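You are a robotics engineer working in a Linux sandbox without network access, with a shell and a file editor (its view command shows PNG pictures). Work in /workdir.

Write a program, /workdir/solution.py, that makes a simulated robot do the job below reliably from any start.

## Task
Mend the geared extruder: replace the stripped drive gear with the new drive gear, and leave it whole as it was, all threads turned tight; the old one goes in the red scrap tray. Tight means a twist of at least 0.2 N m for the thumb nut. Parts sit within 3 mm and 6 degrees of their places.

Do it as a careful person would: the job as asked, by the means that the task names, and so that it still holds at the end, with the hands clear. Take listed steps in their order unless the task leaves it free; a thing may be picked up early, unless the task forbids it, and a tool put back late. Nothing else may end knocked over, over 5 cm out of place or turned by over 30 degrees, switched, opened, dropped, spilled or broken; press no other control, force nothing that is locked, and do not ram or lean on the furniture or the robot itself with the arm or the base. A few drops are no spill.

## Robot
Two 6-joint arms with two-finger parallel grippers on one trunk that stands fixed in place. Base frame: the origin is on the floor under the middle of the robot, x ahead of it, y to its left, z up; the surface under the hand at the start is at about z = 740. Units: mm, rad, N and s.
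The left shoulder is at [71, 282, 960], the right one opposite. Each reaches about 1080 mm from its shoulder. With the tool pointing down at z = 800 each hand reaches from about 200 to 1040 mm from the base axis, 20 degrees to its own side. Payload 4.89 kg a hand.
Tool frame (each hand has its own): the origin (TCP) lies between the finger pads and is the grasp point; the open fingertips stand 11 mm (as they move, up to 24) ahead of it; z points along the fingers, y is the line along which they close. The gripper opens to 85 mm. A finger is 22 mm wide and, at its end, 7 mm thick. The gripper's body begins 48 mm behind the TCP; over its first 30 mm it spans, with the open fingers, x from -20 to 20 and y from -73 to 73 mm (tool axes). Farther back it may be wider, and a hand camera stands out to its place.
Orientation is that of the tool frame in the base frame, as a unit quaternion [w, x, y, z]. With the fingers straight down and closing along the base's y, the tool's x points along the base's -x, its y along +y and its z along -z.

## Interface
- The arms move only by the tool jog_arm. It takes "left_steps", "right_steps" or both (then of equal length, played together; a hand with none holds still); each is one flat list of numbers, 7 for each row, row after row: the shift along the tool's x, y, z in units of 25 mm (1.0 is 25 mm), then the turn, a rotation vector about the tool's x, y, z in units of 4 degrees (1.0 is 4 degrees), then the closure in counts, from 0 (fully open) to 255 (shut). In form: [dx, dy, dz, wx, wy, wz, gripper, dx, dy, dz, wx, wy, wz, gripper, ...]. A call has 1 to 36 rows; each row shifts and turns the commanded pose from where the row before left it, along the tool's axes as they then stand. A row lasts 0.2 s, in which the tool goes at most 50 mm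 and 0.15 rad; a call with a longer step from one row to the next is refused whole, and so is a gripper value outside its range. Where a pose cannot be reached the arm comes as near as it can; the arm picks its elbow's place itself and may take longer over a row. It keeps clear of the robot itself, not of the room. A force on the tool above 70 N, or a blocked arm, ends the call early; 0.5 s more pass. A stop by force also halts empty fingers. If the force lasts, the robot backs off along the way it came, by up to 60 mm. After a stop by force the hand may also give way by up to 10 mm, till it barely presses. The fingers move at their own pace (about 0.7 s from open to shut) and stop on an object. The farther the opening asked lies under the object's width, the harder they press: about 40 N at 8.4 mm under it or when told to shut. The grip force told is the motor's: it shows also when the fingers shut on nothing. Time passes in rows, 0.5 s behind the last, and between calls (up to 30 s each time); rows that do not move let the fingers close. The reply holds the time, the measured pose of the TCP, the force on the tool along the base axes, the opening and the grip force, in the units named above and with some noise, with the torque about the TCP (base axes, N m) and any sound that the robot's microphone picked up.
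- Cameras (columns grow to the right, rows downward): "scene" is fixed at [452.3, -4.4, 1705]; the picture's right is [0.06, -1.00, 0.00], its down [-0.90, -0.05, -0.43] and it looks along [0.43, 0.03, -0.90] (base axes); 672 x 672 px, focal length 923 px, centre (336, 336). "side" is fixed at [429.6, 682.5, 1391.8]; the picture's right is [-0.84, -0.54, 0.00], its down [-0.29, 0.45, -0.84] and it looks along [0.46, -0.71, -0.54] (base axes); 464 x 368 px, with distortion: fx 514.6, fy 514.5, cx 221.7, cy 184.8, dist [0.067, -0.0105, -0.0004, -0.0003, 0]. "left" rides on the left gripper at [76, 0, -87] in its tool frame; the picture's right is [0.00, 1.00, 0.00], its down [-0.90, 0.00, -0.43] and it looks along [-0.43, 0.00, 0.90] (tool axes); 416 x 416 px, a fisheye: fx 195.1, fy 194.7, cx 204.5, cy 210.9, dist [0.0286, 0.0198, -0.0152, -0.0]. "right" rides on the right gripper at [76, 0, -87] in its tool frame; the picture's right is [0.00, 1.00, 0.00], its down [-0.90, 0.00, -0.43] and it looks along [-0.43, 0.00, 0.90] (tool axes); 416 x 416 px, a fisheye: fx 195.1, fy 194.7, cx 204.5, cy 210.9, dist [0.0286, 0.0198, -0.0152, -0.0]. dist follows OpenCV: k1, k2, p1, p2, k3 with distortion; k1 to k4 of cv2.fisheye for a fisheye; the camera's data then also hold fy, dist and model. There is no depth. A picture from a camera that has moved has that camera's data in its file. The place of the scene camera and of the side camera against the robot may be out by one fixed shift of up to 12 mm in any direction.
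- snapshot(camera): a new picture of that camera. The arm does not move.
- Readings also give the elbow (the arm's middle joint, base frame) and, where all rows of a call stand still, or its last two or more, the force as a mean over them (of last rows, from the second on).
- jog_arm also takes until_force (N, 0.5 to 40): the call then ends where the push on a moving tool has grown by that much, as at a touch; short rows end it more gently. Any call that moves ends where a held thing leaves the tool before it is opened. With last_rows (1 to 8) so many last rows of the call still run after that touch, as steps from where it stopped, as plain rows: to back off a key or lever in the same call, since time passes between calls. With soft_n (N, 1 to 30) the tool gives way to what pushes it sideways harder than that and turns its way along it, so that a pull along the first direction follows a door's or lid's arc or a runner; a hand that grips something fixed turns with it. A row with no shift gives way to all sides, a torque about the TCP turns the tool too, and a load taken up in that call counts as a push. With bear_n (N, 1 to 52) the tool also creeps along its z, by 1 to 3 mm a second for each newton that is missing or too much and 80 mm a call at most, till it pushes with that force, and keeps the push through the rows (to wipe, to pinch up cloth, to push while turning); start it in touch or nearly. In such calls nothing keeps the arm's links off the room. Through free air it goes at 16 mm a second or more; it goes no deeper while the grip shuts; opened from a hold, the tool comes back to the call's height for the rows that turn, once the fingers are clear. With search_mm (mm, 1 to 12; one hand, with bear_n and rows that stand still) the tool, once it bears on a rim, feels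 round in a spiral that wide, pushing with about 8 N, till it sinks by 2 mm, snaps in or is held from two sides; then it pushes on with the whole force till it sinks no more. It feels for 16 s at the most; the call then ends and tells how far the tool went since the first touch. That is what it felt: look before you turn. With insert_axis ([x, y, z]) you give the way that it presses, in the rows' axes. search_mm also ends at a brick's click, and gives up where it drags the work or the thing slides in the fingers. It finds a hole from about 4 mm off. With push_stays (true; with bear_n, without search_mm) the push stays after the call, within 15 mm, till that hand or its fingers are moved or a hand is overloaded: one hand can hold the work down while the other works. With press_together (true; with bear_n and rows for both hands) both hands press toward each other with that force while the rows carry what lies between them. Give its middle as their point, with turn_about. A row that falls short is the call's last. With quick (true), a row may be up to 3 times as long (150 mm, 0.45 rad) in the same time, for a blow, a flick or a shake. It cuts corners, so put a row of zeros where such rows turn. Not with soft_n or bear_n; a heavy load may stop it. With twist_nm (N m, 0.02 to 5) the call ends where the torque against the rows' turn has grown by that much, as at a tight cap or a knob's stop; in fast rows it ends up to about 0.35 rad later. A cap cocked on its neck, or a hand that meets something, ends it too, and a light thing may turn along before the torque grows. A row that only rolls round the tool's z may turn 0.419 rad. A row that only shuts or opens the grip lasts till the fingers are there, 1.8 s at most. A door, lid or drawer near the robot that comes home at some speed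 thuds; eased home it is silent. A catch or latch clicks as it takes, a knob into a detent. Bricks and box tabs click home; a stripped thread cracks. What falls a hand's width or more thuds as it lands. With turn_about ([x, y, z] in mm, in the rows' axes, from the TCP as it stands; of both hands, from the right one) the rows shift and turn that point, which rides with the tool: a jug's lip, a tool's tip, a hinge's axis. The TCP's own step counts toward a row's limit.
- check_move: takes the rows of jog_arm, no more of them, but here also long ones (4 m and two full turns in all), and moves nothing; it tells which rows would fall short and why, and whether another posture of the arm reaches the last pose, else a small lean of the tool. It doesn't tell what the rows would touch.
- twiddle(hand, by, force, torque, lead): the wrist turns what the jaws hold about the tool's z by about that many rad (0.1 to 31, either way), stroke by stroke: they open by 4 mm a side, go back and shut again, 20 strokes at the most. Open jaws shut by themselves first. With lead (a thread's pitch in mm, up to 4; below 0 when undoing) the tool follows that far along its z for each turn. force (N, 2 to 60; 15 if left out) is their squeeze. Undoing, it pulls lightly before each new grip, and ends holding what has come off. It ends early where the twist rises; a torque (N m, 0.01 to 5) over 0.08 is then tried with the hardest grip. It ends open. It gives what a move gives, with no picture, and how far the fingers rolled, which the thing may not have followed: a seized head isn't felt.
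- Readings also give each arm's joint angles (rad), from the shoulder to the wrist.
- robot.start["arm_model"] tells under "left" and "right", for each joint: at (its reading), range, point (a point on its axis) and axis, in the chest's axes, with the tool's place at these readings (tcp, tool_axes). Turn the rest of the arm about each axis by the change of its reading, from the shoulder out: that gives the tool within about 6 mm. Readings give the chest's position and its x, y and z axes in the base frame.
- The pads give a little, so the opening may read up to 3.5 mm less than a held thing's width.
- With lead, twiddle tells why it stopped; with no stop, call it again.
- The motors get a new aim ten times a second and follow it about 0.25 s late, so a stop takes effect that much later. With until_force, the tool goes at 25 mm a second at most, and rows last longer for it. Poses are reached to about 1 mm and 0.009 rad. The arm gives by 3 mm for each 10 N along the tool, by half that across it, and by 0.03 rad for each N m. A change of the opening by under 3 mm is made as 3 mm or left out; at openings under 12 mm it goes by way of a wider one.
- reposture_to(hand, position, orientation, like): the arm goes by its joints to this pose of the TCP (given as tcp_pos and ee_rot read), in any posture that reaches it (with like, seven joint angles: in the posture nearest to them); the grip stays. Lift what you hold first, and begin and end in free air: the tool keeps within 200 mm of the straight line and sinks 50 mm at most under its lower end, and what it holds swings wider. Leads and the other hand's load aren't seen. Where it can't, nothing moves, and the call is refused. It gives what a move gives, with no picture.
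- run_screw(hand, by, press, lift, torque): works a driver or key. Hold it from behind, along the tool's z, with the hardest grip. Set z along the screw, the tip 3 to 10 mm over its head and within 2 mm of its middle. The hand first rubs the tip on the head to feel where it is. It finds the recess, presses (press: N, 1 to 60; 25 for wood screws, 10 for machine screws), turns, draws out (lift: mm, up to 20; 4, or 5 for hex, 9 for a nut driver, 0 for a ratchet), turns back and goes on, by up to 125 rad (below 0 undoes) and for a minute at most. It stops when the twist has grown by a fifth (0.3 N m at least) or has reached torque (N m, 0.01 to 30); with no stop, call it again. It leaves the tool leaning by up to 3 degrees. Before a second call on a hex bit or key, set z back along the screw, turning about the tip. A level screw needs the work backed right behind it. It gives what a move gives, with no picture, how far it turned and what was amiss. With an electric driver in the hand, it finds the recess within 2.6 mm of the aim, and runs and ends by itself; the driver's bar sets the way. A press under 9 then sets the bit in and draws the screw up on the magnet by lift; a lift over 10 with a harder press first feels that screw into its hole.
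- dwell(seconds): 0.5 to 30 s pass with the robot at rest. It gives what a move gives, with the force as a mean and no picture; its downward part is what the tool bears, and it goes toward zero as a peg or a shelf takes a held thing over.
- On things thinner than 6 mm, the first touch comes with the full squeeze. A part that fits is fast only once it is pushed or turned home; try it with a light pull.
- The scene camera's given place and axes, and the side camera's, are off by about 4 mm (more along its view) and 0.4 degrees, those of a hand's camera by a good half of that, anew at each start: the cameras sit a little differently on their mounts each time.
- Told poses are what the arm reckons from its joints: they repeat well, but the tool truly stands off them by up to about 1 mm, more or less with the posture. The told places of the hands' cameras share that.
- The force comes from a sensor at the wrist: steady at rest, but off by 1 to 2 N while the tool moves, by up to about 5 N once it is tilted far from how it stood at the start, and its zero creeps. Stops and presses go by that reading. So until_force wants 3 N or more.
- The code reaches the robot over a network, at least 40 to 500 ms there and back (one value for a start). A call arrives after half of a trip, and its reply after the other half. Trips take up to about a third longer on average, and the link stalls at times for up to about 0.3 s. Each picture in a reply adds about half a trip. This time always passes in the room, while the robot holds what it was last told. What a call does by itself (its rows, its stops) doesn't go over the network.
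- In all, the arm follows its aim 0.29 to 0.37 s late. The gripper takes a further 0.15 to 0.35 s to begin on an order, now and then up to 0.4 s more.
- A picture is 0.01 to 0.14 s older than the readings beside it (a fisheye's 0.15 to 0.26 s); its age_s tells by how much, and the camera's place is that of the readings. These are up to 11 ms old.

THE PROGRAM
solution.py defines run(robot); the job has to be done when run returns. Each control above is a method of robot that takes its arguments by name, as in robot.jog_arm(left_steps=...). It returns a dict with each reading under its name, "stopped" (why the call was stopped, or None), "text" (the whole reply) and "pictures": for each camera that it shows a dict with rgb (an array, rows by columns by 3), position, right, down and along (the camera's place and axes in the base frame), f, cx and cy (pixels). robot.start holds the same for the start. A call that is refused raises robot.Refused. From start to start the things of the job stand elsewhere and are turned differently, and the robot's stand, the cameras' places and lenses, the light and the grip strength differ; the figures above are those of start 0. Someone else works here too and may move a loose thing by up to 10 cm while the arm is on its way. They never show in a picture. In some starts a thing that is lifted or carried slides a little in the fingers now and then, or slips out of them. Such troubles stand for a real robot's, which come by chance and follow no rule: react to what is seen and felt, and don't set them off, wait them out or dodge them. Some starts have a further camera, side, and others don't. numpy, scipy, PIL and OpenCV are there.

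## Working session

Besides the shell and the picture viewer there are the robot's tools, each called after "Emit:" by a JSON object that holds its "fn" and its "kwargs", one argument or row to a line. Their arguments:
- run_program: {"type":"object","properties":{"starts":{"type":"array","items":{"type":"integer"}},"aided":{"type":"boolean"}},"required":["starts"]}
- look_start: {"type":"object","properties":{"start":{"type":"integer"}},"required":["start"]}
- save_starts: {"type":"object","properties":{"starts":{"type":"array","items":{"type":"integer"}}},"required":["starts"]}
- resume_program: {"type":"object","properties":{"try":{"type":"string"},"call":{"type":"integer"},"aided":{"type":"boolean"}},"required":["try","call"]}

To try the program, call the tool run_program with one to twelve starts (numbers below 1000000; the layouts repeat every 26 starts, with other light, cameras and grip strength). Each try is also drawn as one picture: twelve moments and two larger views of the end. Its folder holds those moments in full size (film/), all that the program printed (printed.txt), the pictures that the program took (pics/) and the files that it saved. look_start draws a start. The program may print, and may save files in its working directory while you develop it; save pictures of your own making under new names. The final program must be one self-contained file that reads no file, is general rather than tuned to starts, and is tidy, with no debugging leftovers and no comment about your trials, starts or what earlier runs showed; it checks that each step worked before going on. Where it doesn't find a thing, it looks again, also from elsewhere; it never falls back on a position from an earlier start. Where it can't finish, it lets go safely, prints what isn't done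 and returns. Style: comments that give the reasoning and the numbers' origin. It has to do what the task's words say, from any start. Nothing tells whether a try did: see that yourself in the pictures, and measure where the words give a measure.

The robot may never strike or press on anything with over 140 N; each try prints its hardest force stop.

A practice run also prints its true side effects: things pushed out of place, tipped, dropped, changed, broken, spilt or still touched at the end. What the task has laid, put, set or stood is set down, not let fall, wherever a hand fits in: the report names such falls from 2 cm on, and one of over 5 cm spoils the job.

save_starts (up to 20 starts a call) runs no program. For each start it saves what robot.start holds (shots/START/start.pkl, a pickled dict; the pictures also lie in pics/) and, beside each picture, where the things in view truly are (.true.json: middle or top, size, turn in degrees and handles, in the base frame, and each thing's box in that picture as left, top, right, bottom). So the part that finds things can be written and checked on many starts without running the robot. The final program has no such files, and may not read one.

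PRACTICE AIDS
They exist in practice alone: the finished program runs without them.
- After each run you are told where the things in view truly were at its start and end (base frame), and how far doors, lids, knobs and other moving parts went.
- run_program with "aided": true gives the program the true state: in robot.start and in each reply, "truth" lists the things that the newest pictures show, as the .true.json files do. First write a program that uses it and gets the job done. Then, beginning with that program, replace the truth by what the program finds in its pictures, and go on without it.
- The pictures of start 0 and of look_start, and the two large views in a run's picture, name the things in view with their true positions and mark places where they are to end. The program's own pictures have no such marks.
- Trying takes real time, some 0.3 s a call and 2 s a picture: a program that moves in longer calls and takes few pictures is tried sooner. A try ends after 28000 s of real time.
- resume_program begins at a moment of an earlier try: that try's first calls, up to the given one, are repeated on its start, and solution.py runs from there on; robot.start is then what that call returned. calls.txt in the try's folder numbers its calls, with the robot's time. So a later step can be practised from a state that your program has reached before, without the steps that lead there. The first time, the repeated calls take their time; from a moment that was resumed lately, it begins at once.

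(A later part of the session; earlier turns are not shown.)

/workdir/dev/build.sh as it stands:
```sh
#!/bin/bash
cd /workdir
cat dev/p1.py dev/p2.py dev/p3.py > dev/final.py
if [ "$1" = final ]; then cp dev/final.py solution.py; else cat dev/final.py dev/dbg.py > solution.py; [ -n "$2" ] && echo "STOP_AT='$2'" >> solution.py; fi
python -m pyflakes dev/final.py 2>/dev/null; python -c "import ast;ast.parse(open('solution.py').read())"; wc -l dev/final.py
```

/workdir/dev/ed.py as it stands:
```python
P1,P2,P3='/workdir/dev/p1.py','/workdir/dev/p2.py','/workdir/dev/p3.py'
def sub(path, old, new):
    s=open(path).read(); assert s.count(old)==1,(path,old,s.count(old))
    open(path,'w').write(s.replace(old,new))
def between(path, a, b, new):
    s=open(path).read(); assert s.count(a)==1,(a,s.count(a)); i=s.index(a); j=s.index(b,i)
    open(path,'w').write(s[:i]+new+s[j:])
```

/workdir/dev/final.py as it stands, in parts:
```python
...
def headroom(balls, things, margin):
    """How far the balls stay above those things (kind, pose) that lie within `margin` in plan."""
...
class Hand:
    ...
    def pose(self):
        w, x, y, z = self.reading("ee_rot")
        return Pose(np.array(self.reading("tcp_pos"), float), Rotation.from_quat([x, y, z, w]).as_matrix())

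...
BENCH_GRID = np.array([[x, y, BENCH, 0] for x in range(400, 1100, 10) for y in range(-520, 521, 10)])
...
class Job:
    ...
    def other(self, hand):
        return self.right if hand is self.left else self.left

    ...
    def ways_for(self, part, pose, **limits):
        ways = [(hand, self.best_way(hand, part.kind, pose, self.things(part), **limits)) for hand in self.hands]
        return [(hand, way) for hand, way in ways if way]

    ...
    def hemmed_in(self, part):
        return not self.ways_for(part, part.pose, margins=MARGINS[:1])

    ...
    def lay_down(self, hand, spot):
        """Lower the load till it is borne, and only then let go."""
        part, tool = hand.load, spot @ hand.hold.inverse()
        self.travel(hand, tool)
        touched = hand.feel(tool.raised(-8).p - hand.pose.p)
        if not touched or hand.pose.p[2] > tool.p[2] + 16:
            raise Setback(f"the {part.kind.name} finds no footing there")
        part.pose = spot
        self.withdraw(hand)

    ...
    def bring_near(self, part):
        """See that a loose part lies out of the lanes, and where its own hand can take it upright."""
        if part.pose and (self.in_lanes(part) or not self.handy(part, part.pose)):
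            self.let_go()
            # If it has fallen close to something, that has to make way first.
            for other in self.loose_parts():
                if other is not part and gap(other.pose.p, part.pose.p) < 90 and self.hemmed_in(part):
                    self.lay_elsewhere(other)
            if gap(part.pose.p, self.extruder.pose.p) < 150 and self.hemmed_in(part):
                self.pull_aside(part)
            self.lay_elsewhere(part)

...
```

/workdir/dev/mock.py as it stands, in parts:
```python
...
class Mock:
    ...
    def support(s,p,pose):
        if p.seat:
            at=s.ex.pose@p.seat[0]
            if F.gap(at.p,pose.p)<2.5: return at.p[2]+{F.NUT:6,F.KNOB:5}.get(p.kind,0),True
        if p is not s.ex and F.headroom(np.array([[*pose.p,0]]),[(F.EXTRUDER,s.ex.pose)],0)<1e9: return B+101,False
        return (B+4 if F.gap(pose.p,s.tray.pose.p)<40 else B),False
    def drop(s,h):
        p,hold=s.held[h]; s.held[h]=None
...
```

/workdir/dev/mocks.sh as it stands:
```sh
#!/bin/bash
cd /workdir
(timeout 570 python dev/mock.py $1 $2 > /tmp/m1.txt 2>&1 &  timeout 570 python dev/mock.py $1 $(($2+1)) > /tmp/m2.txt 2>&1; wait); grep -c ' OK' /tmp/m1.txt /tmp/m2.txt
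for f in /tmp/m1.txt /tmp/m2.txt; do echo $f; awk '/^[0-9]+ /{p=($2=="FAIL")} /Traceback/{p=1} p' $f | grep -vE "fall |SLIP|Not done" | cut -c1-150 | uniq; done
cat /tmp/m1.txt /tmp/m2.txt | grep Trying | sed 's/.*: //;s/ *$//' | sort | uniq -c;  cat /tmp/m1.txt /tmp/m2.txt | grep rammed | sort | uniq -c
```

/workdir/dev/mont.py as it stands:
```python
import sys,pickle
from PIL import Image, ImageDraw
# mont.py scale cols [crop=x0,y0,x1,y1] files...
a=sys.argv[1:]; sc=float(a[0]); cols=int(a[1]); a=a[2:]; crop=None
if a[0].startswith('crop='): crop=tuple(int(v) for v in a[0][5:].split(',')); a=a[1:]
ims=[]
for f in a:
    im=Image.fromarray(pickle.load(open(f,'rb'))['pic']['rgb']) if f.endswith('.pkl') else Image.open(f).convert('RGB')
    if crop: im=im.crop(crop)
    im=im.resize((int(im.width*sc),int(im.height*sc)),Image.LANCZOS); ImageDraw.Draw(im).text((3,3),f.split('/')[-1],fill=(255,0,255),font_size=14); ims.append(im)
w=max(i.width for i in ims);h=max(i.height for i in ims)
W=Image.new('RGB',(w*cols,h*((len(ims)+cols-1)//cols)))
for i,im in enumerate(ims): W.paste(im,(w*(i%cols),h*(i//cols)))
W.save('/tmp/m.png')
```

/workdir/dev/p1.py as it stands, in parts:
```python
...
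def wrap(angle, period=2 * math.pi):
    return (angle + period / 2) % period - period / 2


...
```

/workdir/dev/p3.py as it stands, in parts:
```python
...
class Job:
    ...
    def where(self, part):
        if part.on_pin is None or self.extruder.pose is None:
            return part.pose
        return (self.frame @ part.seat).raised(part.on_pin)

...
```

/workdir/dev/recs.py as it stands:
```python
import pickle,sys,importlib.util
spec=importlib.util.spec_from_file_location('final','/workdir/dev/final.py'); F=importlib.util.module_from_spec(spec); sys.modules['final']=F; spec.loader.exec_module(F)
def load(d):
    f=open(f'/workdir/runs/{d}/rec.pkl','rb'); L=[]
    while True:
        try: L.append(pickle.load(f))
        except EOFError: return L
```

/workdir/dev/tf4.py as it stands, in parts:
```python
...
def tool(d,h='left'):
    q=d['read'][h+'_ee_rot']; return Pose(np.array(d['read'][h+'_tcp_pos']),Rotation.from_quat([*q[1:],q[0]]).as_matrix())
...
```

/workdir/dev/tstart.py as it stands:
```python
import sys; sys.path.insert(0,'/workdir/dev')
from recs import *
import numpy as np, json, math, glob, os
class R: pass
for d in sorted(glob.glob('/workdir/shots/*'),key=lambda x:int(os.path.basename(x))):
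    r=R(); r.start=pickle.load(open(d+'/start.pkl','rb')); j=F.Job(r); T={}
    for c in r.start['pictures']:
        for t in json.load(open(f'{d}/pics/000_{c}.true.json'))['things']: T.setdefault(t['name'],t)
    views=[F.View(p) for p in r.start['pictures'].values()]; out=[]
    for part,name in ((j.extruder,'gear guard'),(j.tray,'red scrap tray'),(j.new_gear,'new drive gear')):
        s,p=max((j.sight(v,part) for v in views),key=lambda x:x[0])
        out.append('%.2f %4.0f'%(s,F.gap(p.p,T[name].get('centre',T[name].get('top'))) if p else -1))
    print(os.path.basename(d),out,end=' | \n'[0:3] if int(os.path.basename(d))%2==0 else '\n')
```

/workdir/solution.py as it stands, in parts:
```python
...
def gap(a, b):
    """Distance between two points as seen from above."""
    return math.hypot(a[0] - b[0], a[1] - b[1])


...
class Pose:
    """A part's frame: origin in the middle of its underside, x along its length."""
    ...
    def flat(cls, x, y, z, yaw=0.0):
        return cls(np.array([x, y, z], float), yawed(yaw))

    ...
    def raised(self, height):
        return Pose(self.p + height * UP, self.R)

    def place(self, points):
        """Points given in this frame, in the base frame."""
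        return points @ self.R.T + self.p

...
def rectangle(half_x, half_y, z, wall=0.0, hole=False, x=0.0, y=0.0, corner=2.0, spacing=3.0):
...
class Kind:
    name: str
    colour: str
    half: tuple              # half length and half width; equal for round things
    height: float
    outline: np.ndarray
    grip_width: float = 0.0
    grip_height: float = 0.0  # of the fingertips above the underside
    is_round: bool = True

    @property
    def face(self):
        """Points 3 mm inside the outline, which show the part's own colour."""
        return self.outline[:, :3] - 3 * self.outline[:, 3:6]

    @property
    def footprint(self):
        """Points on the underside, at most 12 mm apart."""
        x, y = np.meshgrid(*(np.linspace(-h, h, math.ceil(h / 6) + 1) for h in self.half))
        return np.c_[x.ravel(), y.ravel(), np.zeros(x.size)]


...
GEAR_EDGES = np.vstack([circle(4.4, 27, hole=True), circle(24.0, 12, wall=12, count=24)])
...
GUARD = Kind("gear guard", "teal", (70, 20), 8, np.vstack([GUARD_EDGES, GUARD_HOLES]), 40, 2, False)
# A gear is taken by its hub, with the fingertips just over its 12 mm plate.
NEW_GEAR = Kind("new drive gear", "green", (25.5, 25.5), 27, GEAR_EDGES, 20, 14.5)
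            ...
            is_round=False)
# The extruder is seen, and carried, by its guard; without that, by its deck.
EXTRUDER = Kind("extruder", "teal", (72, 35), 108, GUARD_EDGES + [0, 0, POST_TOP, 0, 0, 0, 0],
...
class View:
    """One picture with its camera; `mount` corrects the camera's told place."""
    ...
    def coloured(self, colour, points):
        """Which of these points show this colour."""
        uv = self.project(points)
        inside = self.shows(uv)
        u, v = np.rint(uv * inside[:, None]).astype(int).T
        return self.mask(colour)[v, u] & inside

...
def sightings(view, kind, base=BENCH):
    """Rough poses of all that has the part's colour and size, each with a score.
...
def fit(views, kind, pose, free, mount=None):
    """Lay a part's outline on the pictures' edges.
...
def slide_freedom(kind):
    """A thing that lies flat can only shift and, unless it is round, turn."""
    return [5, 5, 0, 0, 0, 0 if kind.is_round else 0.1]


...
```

```bash
cd /workdir; cp solution.py dev/solution_014.py; cat > /tmp/e.py <<'EOF'
import sys; sys.path.insert(0,'dev')
from ed import *
sub(P1,'''    is_round: bool = True

    @property
    def face(self):
        """Points 3 mm inside the outline, which show the part's own colour."""
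        return self.outline[:, :3] - 3 * self.outline[:, 3:6]
''','''    is_round: bool = True
    inset: float = 3.0       # how far inside the outline the part is sure to be solid

    @property
    def face(self):
        """Points inside the outline, which show the part's own colour."""
        return self.outline[:, :3] - self.inset * self.outline[:, 3:6]
''')
between(P1,"# A gear is taken by its hub","# The extruder is seen",'''# A gear is taken by its hub, with the fingertips just over its 12 mm plate; it is solid inside its teeth.
NEW_GEAR = Kind("new drive gear", "green", (25.5, 25.5), 27, GEAR_EDGES, 20, 14.5, inset=6)
OLD_GEAR = Kind("stripped drive gear", "brown", (25.5, 25.5), 27, GEAR_EDGES, 20, 14.5, inset=6)
# The tray's rounded edges show some 2 mm inside its full size.
TRAY = Kind("scrap tray", "red", (55, 55), 28, rectangle(53, 53, 28, wall=26, corner=12, spacing=6),
            is_round=False, inset=10)
''')
EOF
python /tmp/e.py; dev/build.sh final; cat > /tmp/t3.py <<'EOF'
import sys; sys.path.insert(0,'/workdir/dev'); sys.path.insert(0,'/tmp')
from recs import *
import numpy as np, pickle, dataclasses
items=pickle.load(open('/tmp/items.pkl','rb'))
for K in (F.TRAY,F.NEW_GEAR,F.OLD_GEAR):
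    Q=[];B=[];C=[];D=[]
    for n,r,p,m,q in items:
        if n!=K.name: continue
        v=F.View(p,m); g=F.Pose.flat(*q) if q else max(F.sightings(v,K),key=lambda s:s[0])[1]
        e,qual,_=F.fit([v],K,g,F.slide_freedom(K)); Q.append(qual); B.append(v.coloured('bench',e.place(K.face)).mean()); C.append(v.coloured(K.colour,e.place(K.face)).mean()); D.append(F.gap(e.p,g.p))
    print(K.name,len(Q),'q',np.round(sorted(Q)[:4],2),'bench',np.round(sorted(B)[-4:],2),'own',np.round(sorted(C)[:3],2),'shift',np.round(sorted(D)[-3:],1))
EOF
python /tmp/t3.py; python dev/tstart.py | tr -d "[]'|" | awk '{for(i=1;i<=NF;i++) if($i ~ /^0\./ && $i<m || m=="") if($i ~ /^0\./) m=$i} END{print "lowest start score",m}'
cat > /tmp/t4.py <<'EOF'
# the checks that use the face: gear seen on its pin, old gear seen in the tray
import sys; sys.path.insert(0,'/workdir/dev')
from recs import *
import numpy as np, glob, re, math
A=[];T=[];E=[]
for d in sorted(glob.glob('/workdir/runs/012_*')+glob.glob('/workdir/runs/013_*')):
    L=load(d.split('/')[-1]); S=[(k,r) for t,k,r in L if t=='snap']; log=open(d+'/log.txt').read().split('\n'); n=-1; step=''; mount={}
    for l in log:
        if l.startswith('====='): step=l
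        m=re.match(r' +fit (.*?) \[ *([-0-9.]+) +([-0-9.]+) +([-0-9.]+) *\] y([-0-9.]+)',l)
        if m and m[1]=='extruder': ex=F.Pose.flat(float(m[2]),float(m[3]),740,0)
        m=re.search(r'array\(\[(.*?)\]\), array\(\[(.*?)\]\)',l)
        if m: mount[cam]=np.r_[eval(m[1]),np.radians(eval(m[2]))]
        if 'SNAP' in l:
            n+=1; cam=S[n][0]['camera']
            if 'look<install' in l and 'new gear' in step:
                v=F.View(S[n][1]['pictures'][cam],mount[cam]); sh={h:v.coloured('green',ex.raised(50+h).place(F.NEW_GEAR.face)).mean() for h in range(0,53,2)}; h=max(sh,key=sh.get); A.append((round(sh[h],2),h))
print(sorted(A)[:5],max(h for _,h in A))
EOF
python /tmp/t4.py
```

```text
1334 dev/final.py
scrap tray 55 q [0.41 0.5  0.5  0.5 ] bench [0.05 0.05 0.05 0.05] own [0.77 0.77 0.77] shift [3.3 5.1 5.3]
new drive gear 45 q [0.36 0.38 0.44 0.44] bench [0.   0.   0.05 0.11] own [0.72 0.73 0.73] shift [1.1 1.4 1.8]
stripped drive gear 8 q [0.17 0.23 0.28 0.39] bench [0.06 0.06 0.2  0.22] own [0.8  0.81 0.94] shift [1.9 2.  2. ]
lowest start score 0.71
[(np.float64(0.77), 0), (np.float64(0.81), 0), (np.float64(0.84), 0), (np.float64(0.84), 0), (np.float64(0.84), 0)] 0
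```

```bash
cd /workdir; cat > /tmp/e.py <<'EOF'
import sys; sys.path.insert(0,'dev')
from ed import *
sub(P1,'''        """Points inside the outline, which show the part's own colour."""
        return self.outline[:, :3] - self.inset * self.outline[:, 3:6]
''','''        """Points inside the outer edge (the one with a wall), which show the part's own colour."""
        outer = self.outline[self.outline[:, 6] > 0]
        return outer[:, :3] - self.inset * outer[:, 3:6]
''')
sub(P1,"how far inside the outline the part is sure","how far inside its outer edge the part is sure")
s=open(P1).read().replace("inset=6","inset=7"); open(P1,'w').write(s)
EOF
python /tmp/e.py; dev/build.sh final; python /tmp/t3.py; cat > /tmp/t5.py <<'EOF'
# every use of the face on the recorded pictures, old definition against new
import sys; sys.path.insert(0,'/workdir/dev')
from recs import *
import numpy as np, glob, re, math, collections
KINDS={k.name:k for k in (F.KNOB,F.NUT,F.GUARD,F.NEW_GEAR,F.OLD_GEAR,F.TRAY,F.EXTRUDER,F.DECK)}
old=lambda K:K.outline[:,:3]-3*K.outline[:,3:6]
B=collections.defaultdict(list); P=collections.defaultdict(list); T=[]
for d in sorted(glob.glob('/workdir/runs/012_*')+glob.glob('/workdir/runs/013_*')):
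    L=load(d.split('/')[-1]); S=[(k,r) for t,k,r in L if t=='snap']; log=open(d+'/log.txt').read().split('\n'); n=-1; step=''; mount=collections.defaultdict(lambda:np.zeros(6)); v=None
    for l in log:
        if l.startswith('====='): step=l
        m=re.match(r' +fit (.*?) \[ *([-0-9.]+) +([-0-9.]+) +([-0-9.]+) *\] y([-0-9.]+).* q([0-9.]+)',l)
        if m and float(m[4])<745 and float(m[6])>.3:
            K=KINDS[m[1]]; p=F.Pose.flat(float(m[2]),float(m[3]),740,math.radians(float(m[5])))
            if K is F.EXTRUDER: ex=F.Pose.flat(*p.p,F.wrap(p.yaw+math.pi/2,math.pi))
            if K is F.TRAY: tray=p
            if K is not F.TRAY and 'array' not in l: B[K.name].append([v.coloured('bench',p.place(f)).mean() for f in(old(K),K.face)])
        m=re.search(r'array\(\[(.*?)\]\), array\(\[(.*?)\]\)',l)
        if m: mount[cam]=np.r_[eval(m[1]),np.radians(eval(m[2]))]
        if 'SNAP' in l:
            n+=1; cam=S[n][0]['camera']; v=F.View(S[n][1]['pictures'][cam],mount[cam]); last=l
            if 'look<install' in l:
                K,seat,top=(F.NEW_GEAR,(0,0,50,0),103) if 'new gear' in step else (F.GUARD,(0,0,79,math.pi/2),103) if 'guard' in step else (F.KNOB,(0,0,90,0),103) if 'knob' in step else (F.NUT,(0,58 if 'left' in step else -58,87,0),101)
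                at=ex@F.Pose.flat(*seat); P[K.name].append([max(v.coloured(K.colour,at.raised(h).place(f)).mean() for h in range(0,top-seat[2],2)) for f in(old(K),K.face)])
        if l.startswith('===== fit the new'): T.append([v.coloured('brown',tray.raised(4).place(f)).mean() for f in(old(F.OLD_GEAR),F.OLD_GEAR.face)])
for k,a in B.items(): a=np.sort(a,0); print('bench (<0.12)',k,len(a),'old',a[-3:,0].round(2),'new',a[-3:,1].round(2))
for k,a in P.items(): a=np.sort(a,0); print('on pin (>0.5)',k,len(a),'old',a[:3,0].round(2),'new',a[:3,1].round(2))
a=np.sort(T,0); print('in tray (>0.3)',len(a),'old',a[:3,0].round(2),'new',a[:3,1].round(2))
EOF
python /tmp/t5.py
```

```text
1335 dev/final.py
scrap tray 55 q [0.41 0.5  0.5  0.5 ] bench [0.05 0.05 0.05 0.05] own [0.77 0.77 0.77] shift [3.3 5.1 5.3]
new drive gear 45 q [0.36 0.38 0.44 0.44] bench [0. 0. 0. 0.] own [1. 1. 1.] shift [1.1 1.4 1.8]
stripped drive gear 8 q [0.17 0.23 0.28 0.39] bench [0. 0. 0. 0.] own [1. 1. 1.] shift [1.9 2.  2. ]
bench (<0.12) extruder 873 old [0.07 0.07 0.09] new [0.11 0.11 0.11]
bench (<0.12) extruder deck 104 old [0.2  0.2  0.26] new [0.2  0.2  0.26]
bench (<0.12) new drive gear 81 old [0.   0.   0.02] new [0. 0. 0.]
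bench (<0.12) gear guard 50 old [0. 0. 0.] new [0. 0. 0.]
bench (<0.12) thumb nut 101 old [0. 0. 0.] new [0. 0. 0.]
bench (<0.12) feed knob 50 old [0. 0. 0.] new [0. 0. 0.]
bench (<0.12) stripped drive gear 4 old [0.11 0.14 0.14] new [0. 0. 0.]
on pin (>0.5) new drive gear 24 old [0.72 0.73 0.75] new [0.88 0.88 0.88]
on pin (>0.5) gear guard 24 old [0.82 0.96 0.97] new [0.73 0.96 0.97]
on pin (>0.5) thumb nut 48 old [0.88 0.92 0.96] new [0.75 0.85 0.92]
on pin (>0.5) feed knob 24 old [0.62 0.62 0.62] new [0.62 0.62 0.62]
in tray (>0.3) 24 old [0.83 0.83 0.84] new [0.96 1.   1.  ]
```

```bash
cd /workdir; cat > /tmp/e.py <<'EOF'
import sys; sys.path.insert(0,'dev')
from ed import *
sub(P1,'''        """Points inside the outer edge (the one with a wall), which show the part's own colour."""
        outer = self.outline[self.outline[:, 6] > 0]
        return outer[:, :3] - self.inset * outer[:, 3:6]
''','''        """Points inside the outer edge, and 3 mm beside the holes, which show the part's own colour."""
        depth = np.where(self.outline[:, 6:] > 0, self.inset, 3.0)
        return self.outline[:, :3] - depth * self.outline[:, 3:6]
''')
EOF
python /tmp/e.py; dev/build.sh final; python /tmp/t3.py; python /tmp/t5.py; sed -n 108,150p runs/014_start69/calls.txt | cut -c1-90 | grep -n snapshot; R=runs/014_start69/pics; python dev/mont.py 0.8 4 $R/157_right.png $R/173_right.png $R/176_right.png $R/186_left.png
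```

```text
1335 dev/final.py
scrap tray 55 q [0.41 0.5  0.5  0.5 ] bench [0.05 0.05 0.05 0.05] own [0.77 0.77 0.77] shift [3.3 5.1 5.3]
new drive gear 45 q [0.36 0.38 0.44 0.44] bench [0. 0. 0. 0.] own [1. 1. 1.] shift [1.1 1.4 1.8]
stripped drive gear 8 q [0.17 0.23 0.28 0.39] bench [0. 0. 0. 0.] own [1. 1. 1.] shift [1.9 2.  2. ]
bench (<0.12) extruder 873 old [0.07 0.07 0.09] new [0.07 0.07 0.09]
bench (<0.12) extruder deck 104 old [0.2  0.2  0.26] new [0.2  0.2  0.26]
bench (<0.12) new drive gear 81 old [0.   0.   0.02] new [0. 0. 0.]
bench (<0.12) gear guard 50 old [0. 0. 0.] new [0. 0. 0.]
bench (<0.12) thumb nut 101 old [0. 0. 0.] new [0. 0. 0.]
bench (<0.12) feed knob 50 old [0. 0. 0.] new [0. 0. 0.]
bench (<0.12) stripped drive gear 4 old [0.11 0.14 0.14] new [0. 0. 0.]
on pin (>0.5) new drive gear 24 old [0.72 0.73 0.75] new [0.83 0.84 0.84]
on pin (>0.5) gear guard 24 old [0.82 0.96 0.97] new [0.82 0.96 0.97]
on pin (>0.5) thumb nut 48 old [0.88 0.92 0.96] new [0.88 0.92 0.96]
on pin (>0.5) feed knob 24 old [0.62 0.62 0.62] new [0.62 0.62 0.62]
in tray (>0.3) 24 old [0.83 0.83 0.84] new [0.97 0.98 1.  ]
3:110 332.2 s snapshot
15:122 358.6 s snapshot
23:130 376.8 s snapshot
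25:132 379.8 s snapshot
30:137 389.3 s snapshot
32:139 392.9 s snapshot
41:148 417.5 s snapshot
```

```bash
cd /workdir; timeout 250 python dev/mock.py 0 0 | grep -c ' OK'; timeout 300 python dev/mock.py 0.005 51 | grep -c ' OK'; diff dev/solution_014.py solution.py; awk 'length>115' solution.py
```

```text
26
25
121a122
>     inset: float = 3.0       # how far inside its outer edge the part is sure to be solid
125,126c126,128
<         """Points 3 mm inside the outline, which show the part's own colour."""
<         return self.outline[:, :3] - 3 * self.outline[:, 3:6]
---
>         """Points inside the outer edge, and 3 mm beside the holes, which show the part's own colour."""
>         depth = np.where(self.outline[:, 6:] > 0, self.inset, 3.0)
>         return self.outline[:, :3] - depth * self.outline[:, 3:6]
147,151c149,154
< # A gear is taken by its hub, with the fingertips just over its 12 mm plate.
< NEW_GEAR = Kind("new drive gear", "green", (25.5, 25.5), 27, GEAR_EDGES, 20, 14.5)
< OLD_GEAR = Kind("stripped drive gear", "brown", (25.5, 25.5), 27, GEAR_EDGES, 20, 14.5)
< TRAY = Kind("scrap tray", "red", (55, 55), 28, rectangle(55, 55, 28, wall=26, corner=12, spacing=6),
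<             is_round=False)
---
> # A gear is taken by its hub, with the fingertips just over its 12 mm plate; it is solid inside its teeth.
> NEW_GEAR = Kind("new drive gear", "green", (25.5, 25.5), 27, GEAR_EDGES, 20, 14.5, inset=7)
> OLD_GEAR = Kind("stripped drive gear", "brown", (25.5, 25.5), 27, GEAR_EDGES, 20, 14.5, inset=7)
> # The tray's rounded edges show some 2 mm inside its full size.
> TRAY = Kind("scrap tray", "red", (55, 55), 28, rectangle(53, 53, 28, wall=26, corner=12, spacing=6),
>             is_round=False, inset=10)
```

```bash
cd /workdir; timeout 300 python dev/mock.py 0.005 51 | awk '/^[0-9]+ /{p=($2=="FAIL")} /Traceback/{p=1} p' | cut -c1-170
```

```text
3 FAIL t603/357 calls203 pics47 cpu4 slack30 
      SLIP new 
      fall new 38 
      lands new [ 675. -110.  740.] 
      Trying to lay the new gear ready: the new drive gear has slipped out of the fingers. 
      SLIP nut1 
      fall nut1 15 
      lands nut1 [720. 150. 740.] 
      Trying to undo the left nut: the thumb nut has slipped out of the fingers. 
      MOVED new [ 675. -110.  740.]->[ 769. -127.  740.] 
      Trying to fit the new gear: the new drive gear cannot be made out. 
      Trying to fit the new gear: the new drive gear cannot be made out. 
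      Trying to fit the new gear: the new drive gear cannot be made out. 
      Trying to fit the new gear: the new drive gear cannot be made out. 
      Trying to fit the new gear: the new drive gear cannot be made out. 
      Not done: fit the new gear; fit the guard; tighten the right nut; tighten the left nut; pr 
      END exyaw 1.22 tray(884,-240) new(769,-127) ex(575,20) old(882,-242) guard(750,-170) nut0(660,-201) nut1(720,150) knob(660,150)
```

View /tmp/m.png

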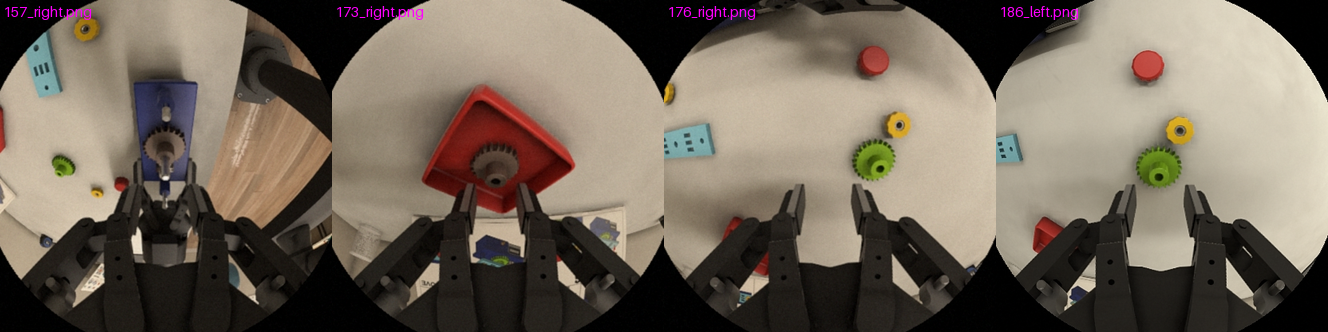

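```bash
cd /workdir; cat > /tmp/e.py <<'EOF'
import sys; sys.path.insert(0,'dev')
from ed import *
sub(P3,'''        if not touched or hand.pose.p[2] > tool.p[2] + 16:
''','''        if not touched or hand.pose.p[2] > tool.p[2] + 16:    # more than a slide in the fingers explains
            # Something unseen may lie there, so the next spot has to be another one.
            self.bare &= np.linalg.norm(BENCH_GRID[:, :2] - spot.p[:2], axis=1) > 40
''')
M='/workdir/dev/mock.py'
sub(M,"        return (B+4 if F.gap(pose.p,s.tray.pose.p)<40 else B),False\n","        if p is not s.new and s.new.h is None and s.new.pose.p[2]<B+5 and p.kind is F.GUARD and F.headroom(np.array([[*s.new.pose.p,10]]),[(p.kind,pose)],0)<1e9 and any(x and x[0] is p for x in s.held.values()): return B+27,False\n        return (B+4 if F.gap(pose.p,s.tray.pose.p)<40 else B),False\n")
EOF
python /tmp/e.py; dev/build.sh final; timeout 100 python dev/mock.py 0.005 51 3 | cut -c1-120; timeout 200 python dev/mock.py 0 0 | grep -c ' OK'; timeout 250 python dev/mock.py 0.005 52 | grep -c ' OK'; cmp dev/final.py solution.py && echo clean; awk 'length>115' solution.py
```

```text
1337 dev/final.py
3 OK t811/607 calls279 pics45 cpu4 slack30 
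      SLIP new 
      fall new 38 
      lands new [ 675. -110.  740.] 
      Trying to lay the new gear ready: the new drive gear has slipped out of the fingers. 
      SLIP nut1 
      fall nut1 15 
      lands nut1 [720. 150. 740.] 
      Trying to undo the left nut: the thumb nut has slipped out of the fingers. 
      MOVED new [ 675. -110.  740.]->[ 769. -127.  740.] 
      Trying to lift off the guard: the gear guard finds no footing there. 
      Trying to lift off the guard: the gear guard finds no footing there.
26
24
clean
```

```bash
cd /workdir; timeout 300 python dev/mock.py 0.005 52 | awk '/^[0-9]+ /{p=($2=="FAIL")} /Traceback/{p=1} p' | cut -c1-190
```

```text
17 FAIL t760/596 calls257 pics42 cpu4 slack28 
      SLIP old 
      fall old 40 
      lands old [933. -59. 744.] 
      Trying to lay the old gear in the tray: the stripped drive gear has slipped out of the fin 
      END exyaw -0.00 tray(935,-29) ex(896,141) old(933,-59)
25 FAIL t699/459 calls243 pics38 cpu4 slack32 
      SLIP nut1 
      fall nut1 120 
      lands nut1 [660. 118. 740.] 
      Trying to undo the left nut: the thumb nut has slipped out of the fingers. 
      MOVED new [ 675. -110.  740.]->[ 742. -107.  740.] 
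      SLIP guard 
      fall guard 120 
      lands guard [657.  12. 740.] 
      Trying to fit the guard: the gear guard has slipped out of the fingers. 
      Trying to tighten the left nut: neither hand can get at the feed knob. 
      Trying to tighten the left nut: neither hand can get at the feed knob. 
      Trying to tighten the left nut: neither hand can get at the feed knob. 
      Trying to tighten the left nut: neither hand can get at the feed knob. 
      Trying to tighten the left nut: neither hand can get at the feed knob. 
      Not done: tighten the left nut; press on the knob; put the extruder back. 
      END exyaw 0.54 tray(884,-240) ex(575,152) old(882,-242) nut1(660,118) knob(660,150)
```

```bash
cd /workdir; cat > /tmp/e.py <<'EOF'
import sys; sys.path.insert(0,'dev')
from ed import *
sub(P3,'''                if other is not part and gap(other.pose.p, part.pose.p) < 90 and self.hemmed_in(part):
''','''                if gap(other.pose.p, part.pose.p) < 90 and self.hemmed_in(part) and not self.hemmed_in(other):
''')
EOF
python /tmp/e.py; dev/build.sh final; timeout 100 python dev/mock.py 0.005 52 25 | head -1; timeout 200 python dev/mock.py 0 0 | grep -c ' OK'; cmp dev/final.py solution.py && echo clean; awk 'length>115' solution.py
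```

```text
1337 dev/final.py
25 OK t988/633 calls342 pics56 cpu5 slack32 
26
clean
```

```bash
cd /workdir; dev/mocks.sh 0.006 21 | head -12
```

```text
/tmp/m1.txt:26
/tmp/m2.txt:25
/tmp/m1.txt
/tmp/m2.txt
11 FAIL t459/301 calls157 pics24 cpu3 slack24 
      lands guard [ 688. -138.  740.] 
      Trying to lift off the guard: the gear guard has slipped out of the fingers. 
      Trying to fit the guard: neither hand can get at the gear guard. 
      END exyaw -0.92 tray(950,-107) ex(575,20) old(948,-109) guard(688,-138) nut0(660,-111) nut1(720,151) knob(660,150)
      5 neither hand can get at the gear guard.
     12 the extruder has slipped out of the fingers.
     13 the feed knob has slipped out of the fingers.
```

```bash
cd /workdir; cat > /tmp/e.py <<'EOF'
import sys; sys.path.insert(0,'dev')
from ed import *
sub(P3,'''                if gap(other.pose.p, part.pose.p) < 90 and self.hemmed_in(part) and not self.hemmed_in(other):
''','''                if (other is not part and gap(other.pose.p, part.pose.p) < 90
                        and self.hemmed_in(part) and self.ways_for(other, other.pose)):
''')
EOF
python /tmp/e.py; dev/build.sh final; timeout 100 python dev/mock.py 0.005 52 25 | head -1; dev/mocks.sh 0.006 21 | head -4; timeout 200 python dev/mock.py 0 0 | grep -c ' OK'; cmp dev/final.py solution.py && echo clean; awk 'length>115' solution.py
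```

```text
1338 dev/final.py
25 OK t988/633 calls342 pics56 cpu5 slack32 
/tmp/m1.txt:26
/tmp/m2.txt:26
/tmp/m1.txt
/tmp/m2.txt
26
clean
```

```bash
cd /workdir && wc -l solution.py && python3 -c "import ast;ast.parse(open('solution.py').read());print('ok')" && ls && sed -n 1,80p solution.py
```

```text
1338 solution.py
ok
dev
pics
runs
shots
solution.py
start0
"""Replace the stripped drive gear of a geared extruder.

The extruder stands loose (7 N), so one hand has to steady it while the other
works.  It is brought to a clear patch of bench that both hands reach, taken
apart in the reverse order of its assembly sheet (knob, thumb nuts, guard,
gear), built up again round the new gear, and put back where it stood.

Units are mm, N, N m and rad.  The parts' sizes were measured in hand-camera
pictures and with the jaws; where things lie is found anew in every run.
"""
import itertools
import math
from contextlib import suppress
from dataclasses import dataclass
from functools import partial
from typing import NamedTuple

import cv2
import numpy as np
from scipy.ndimage import gaussian_filter1d, map_coordinates, maximum_filter1d
from scipy.optimize import least_squares
from scipy.spatial.transform import Rotation

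BENCH = 740.0                    # height of the bench top, from the robot's data
UP = np.array([0.0, 0.0, 1.0])

# Heights on the extruder, above the bench.
DECK_TOP = 50.0                  # the gears lie on the deck
POST_TOP = 79.0                  # the guard lies on two posts
GUARD_TOP = 87.0
KNOB_SEAT = 90.0
STUD_TOP = 101.0                 # a stud's last 8 mm are a plain guide pin
SHAFT_TOP = 103.0
STUD_SPAN = 58.0                 # from the shaft to either stud
TRAY_FLOOR = 4.0
PITCH = 1.0                      # the studs are M6


def wrap(angle, period=2 * math.pi):
    return (angle + period / 2) % period - period / 2


def yawed(yaw):
    return Rotation.from_euler("z", yaw).as_matrix()


def heading(yaw):
    return np.array([math.cos(yaw), math.sin(yaw), 0.0])


def gap(a, b):
    """Distance between two points as seen from above."""
    return math.hypot(a[0] - b[0], a[1] - b[1])


@dataclass
class Pose:
    """A part's frame: origin in the middle of its underside, x along its length."""
    p: np.ndarray
    R: np.ndarray

    @classmethod
    def flat(cls, x, y, z, yaw=0.0):
        return cls(np.array([x, y, z], float), yawed(yaw))

    @property
    def yaw(self):
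        return math.atan2(self.R[1, 0], self.R[0, 0])

    def __matmul__(self, other):
        return Pose(self.p + self.R @ other.p, self.R @ other.R)

    def inverse(self):
        return Pose(-self.R.T @ self.p, self.R.T)

    def raised(self, height):
        return Pose(self.p + height * UP, self.R)

    def place(self, points):
        """Points given in this frame, in the base frame."""
```

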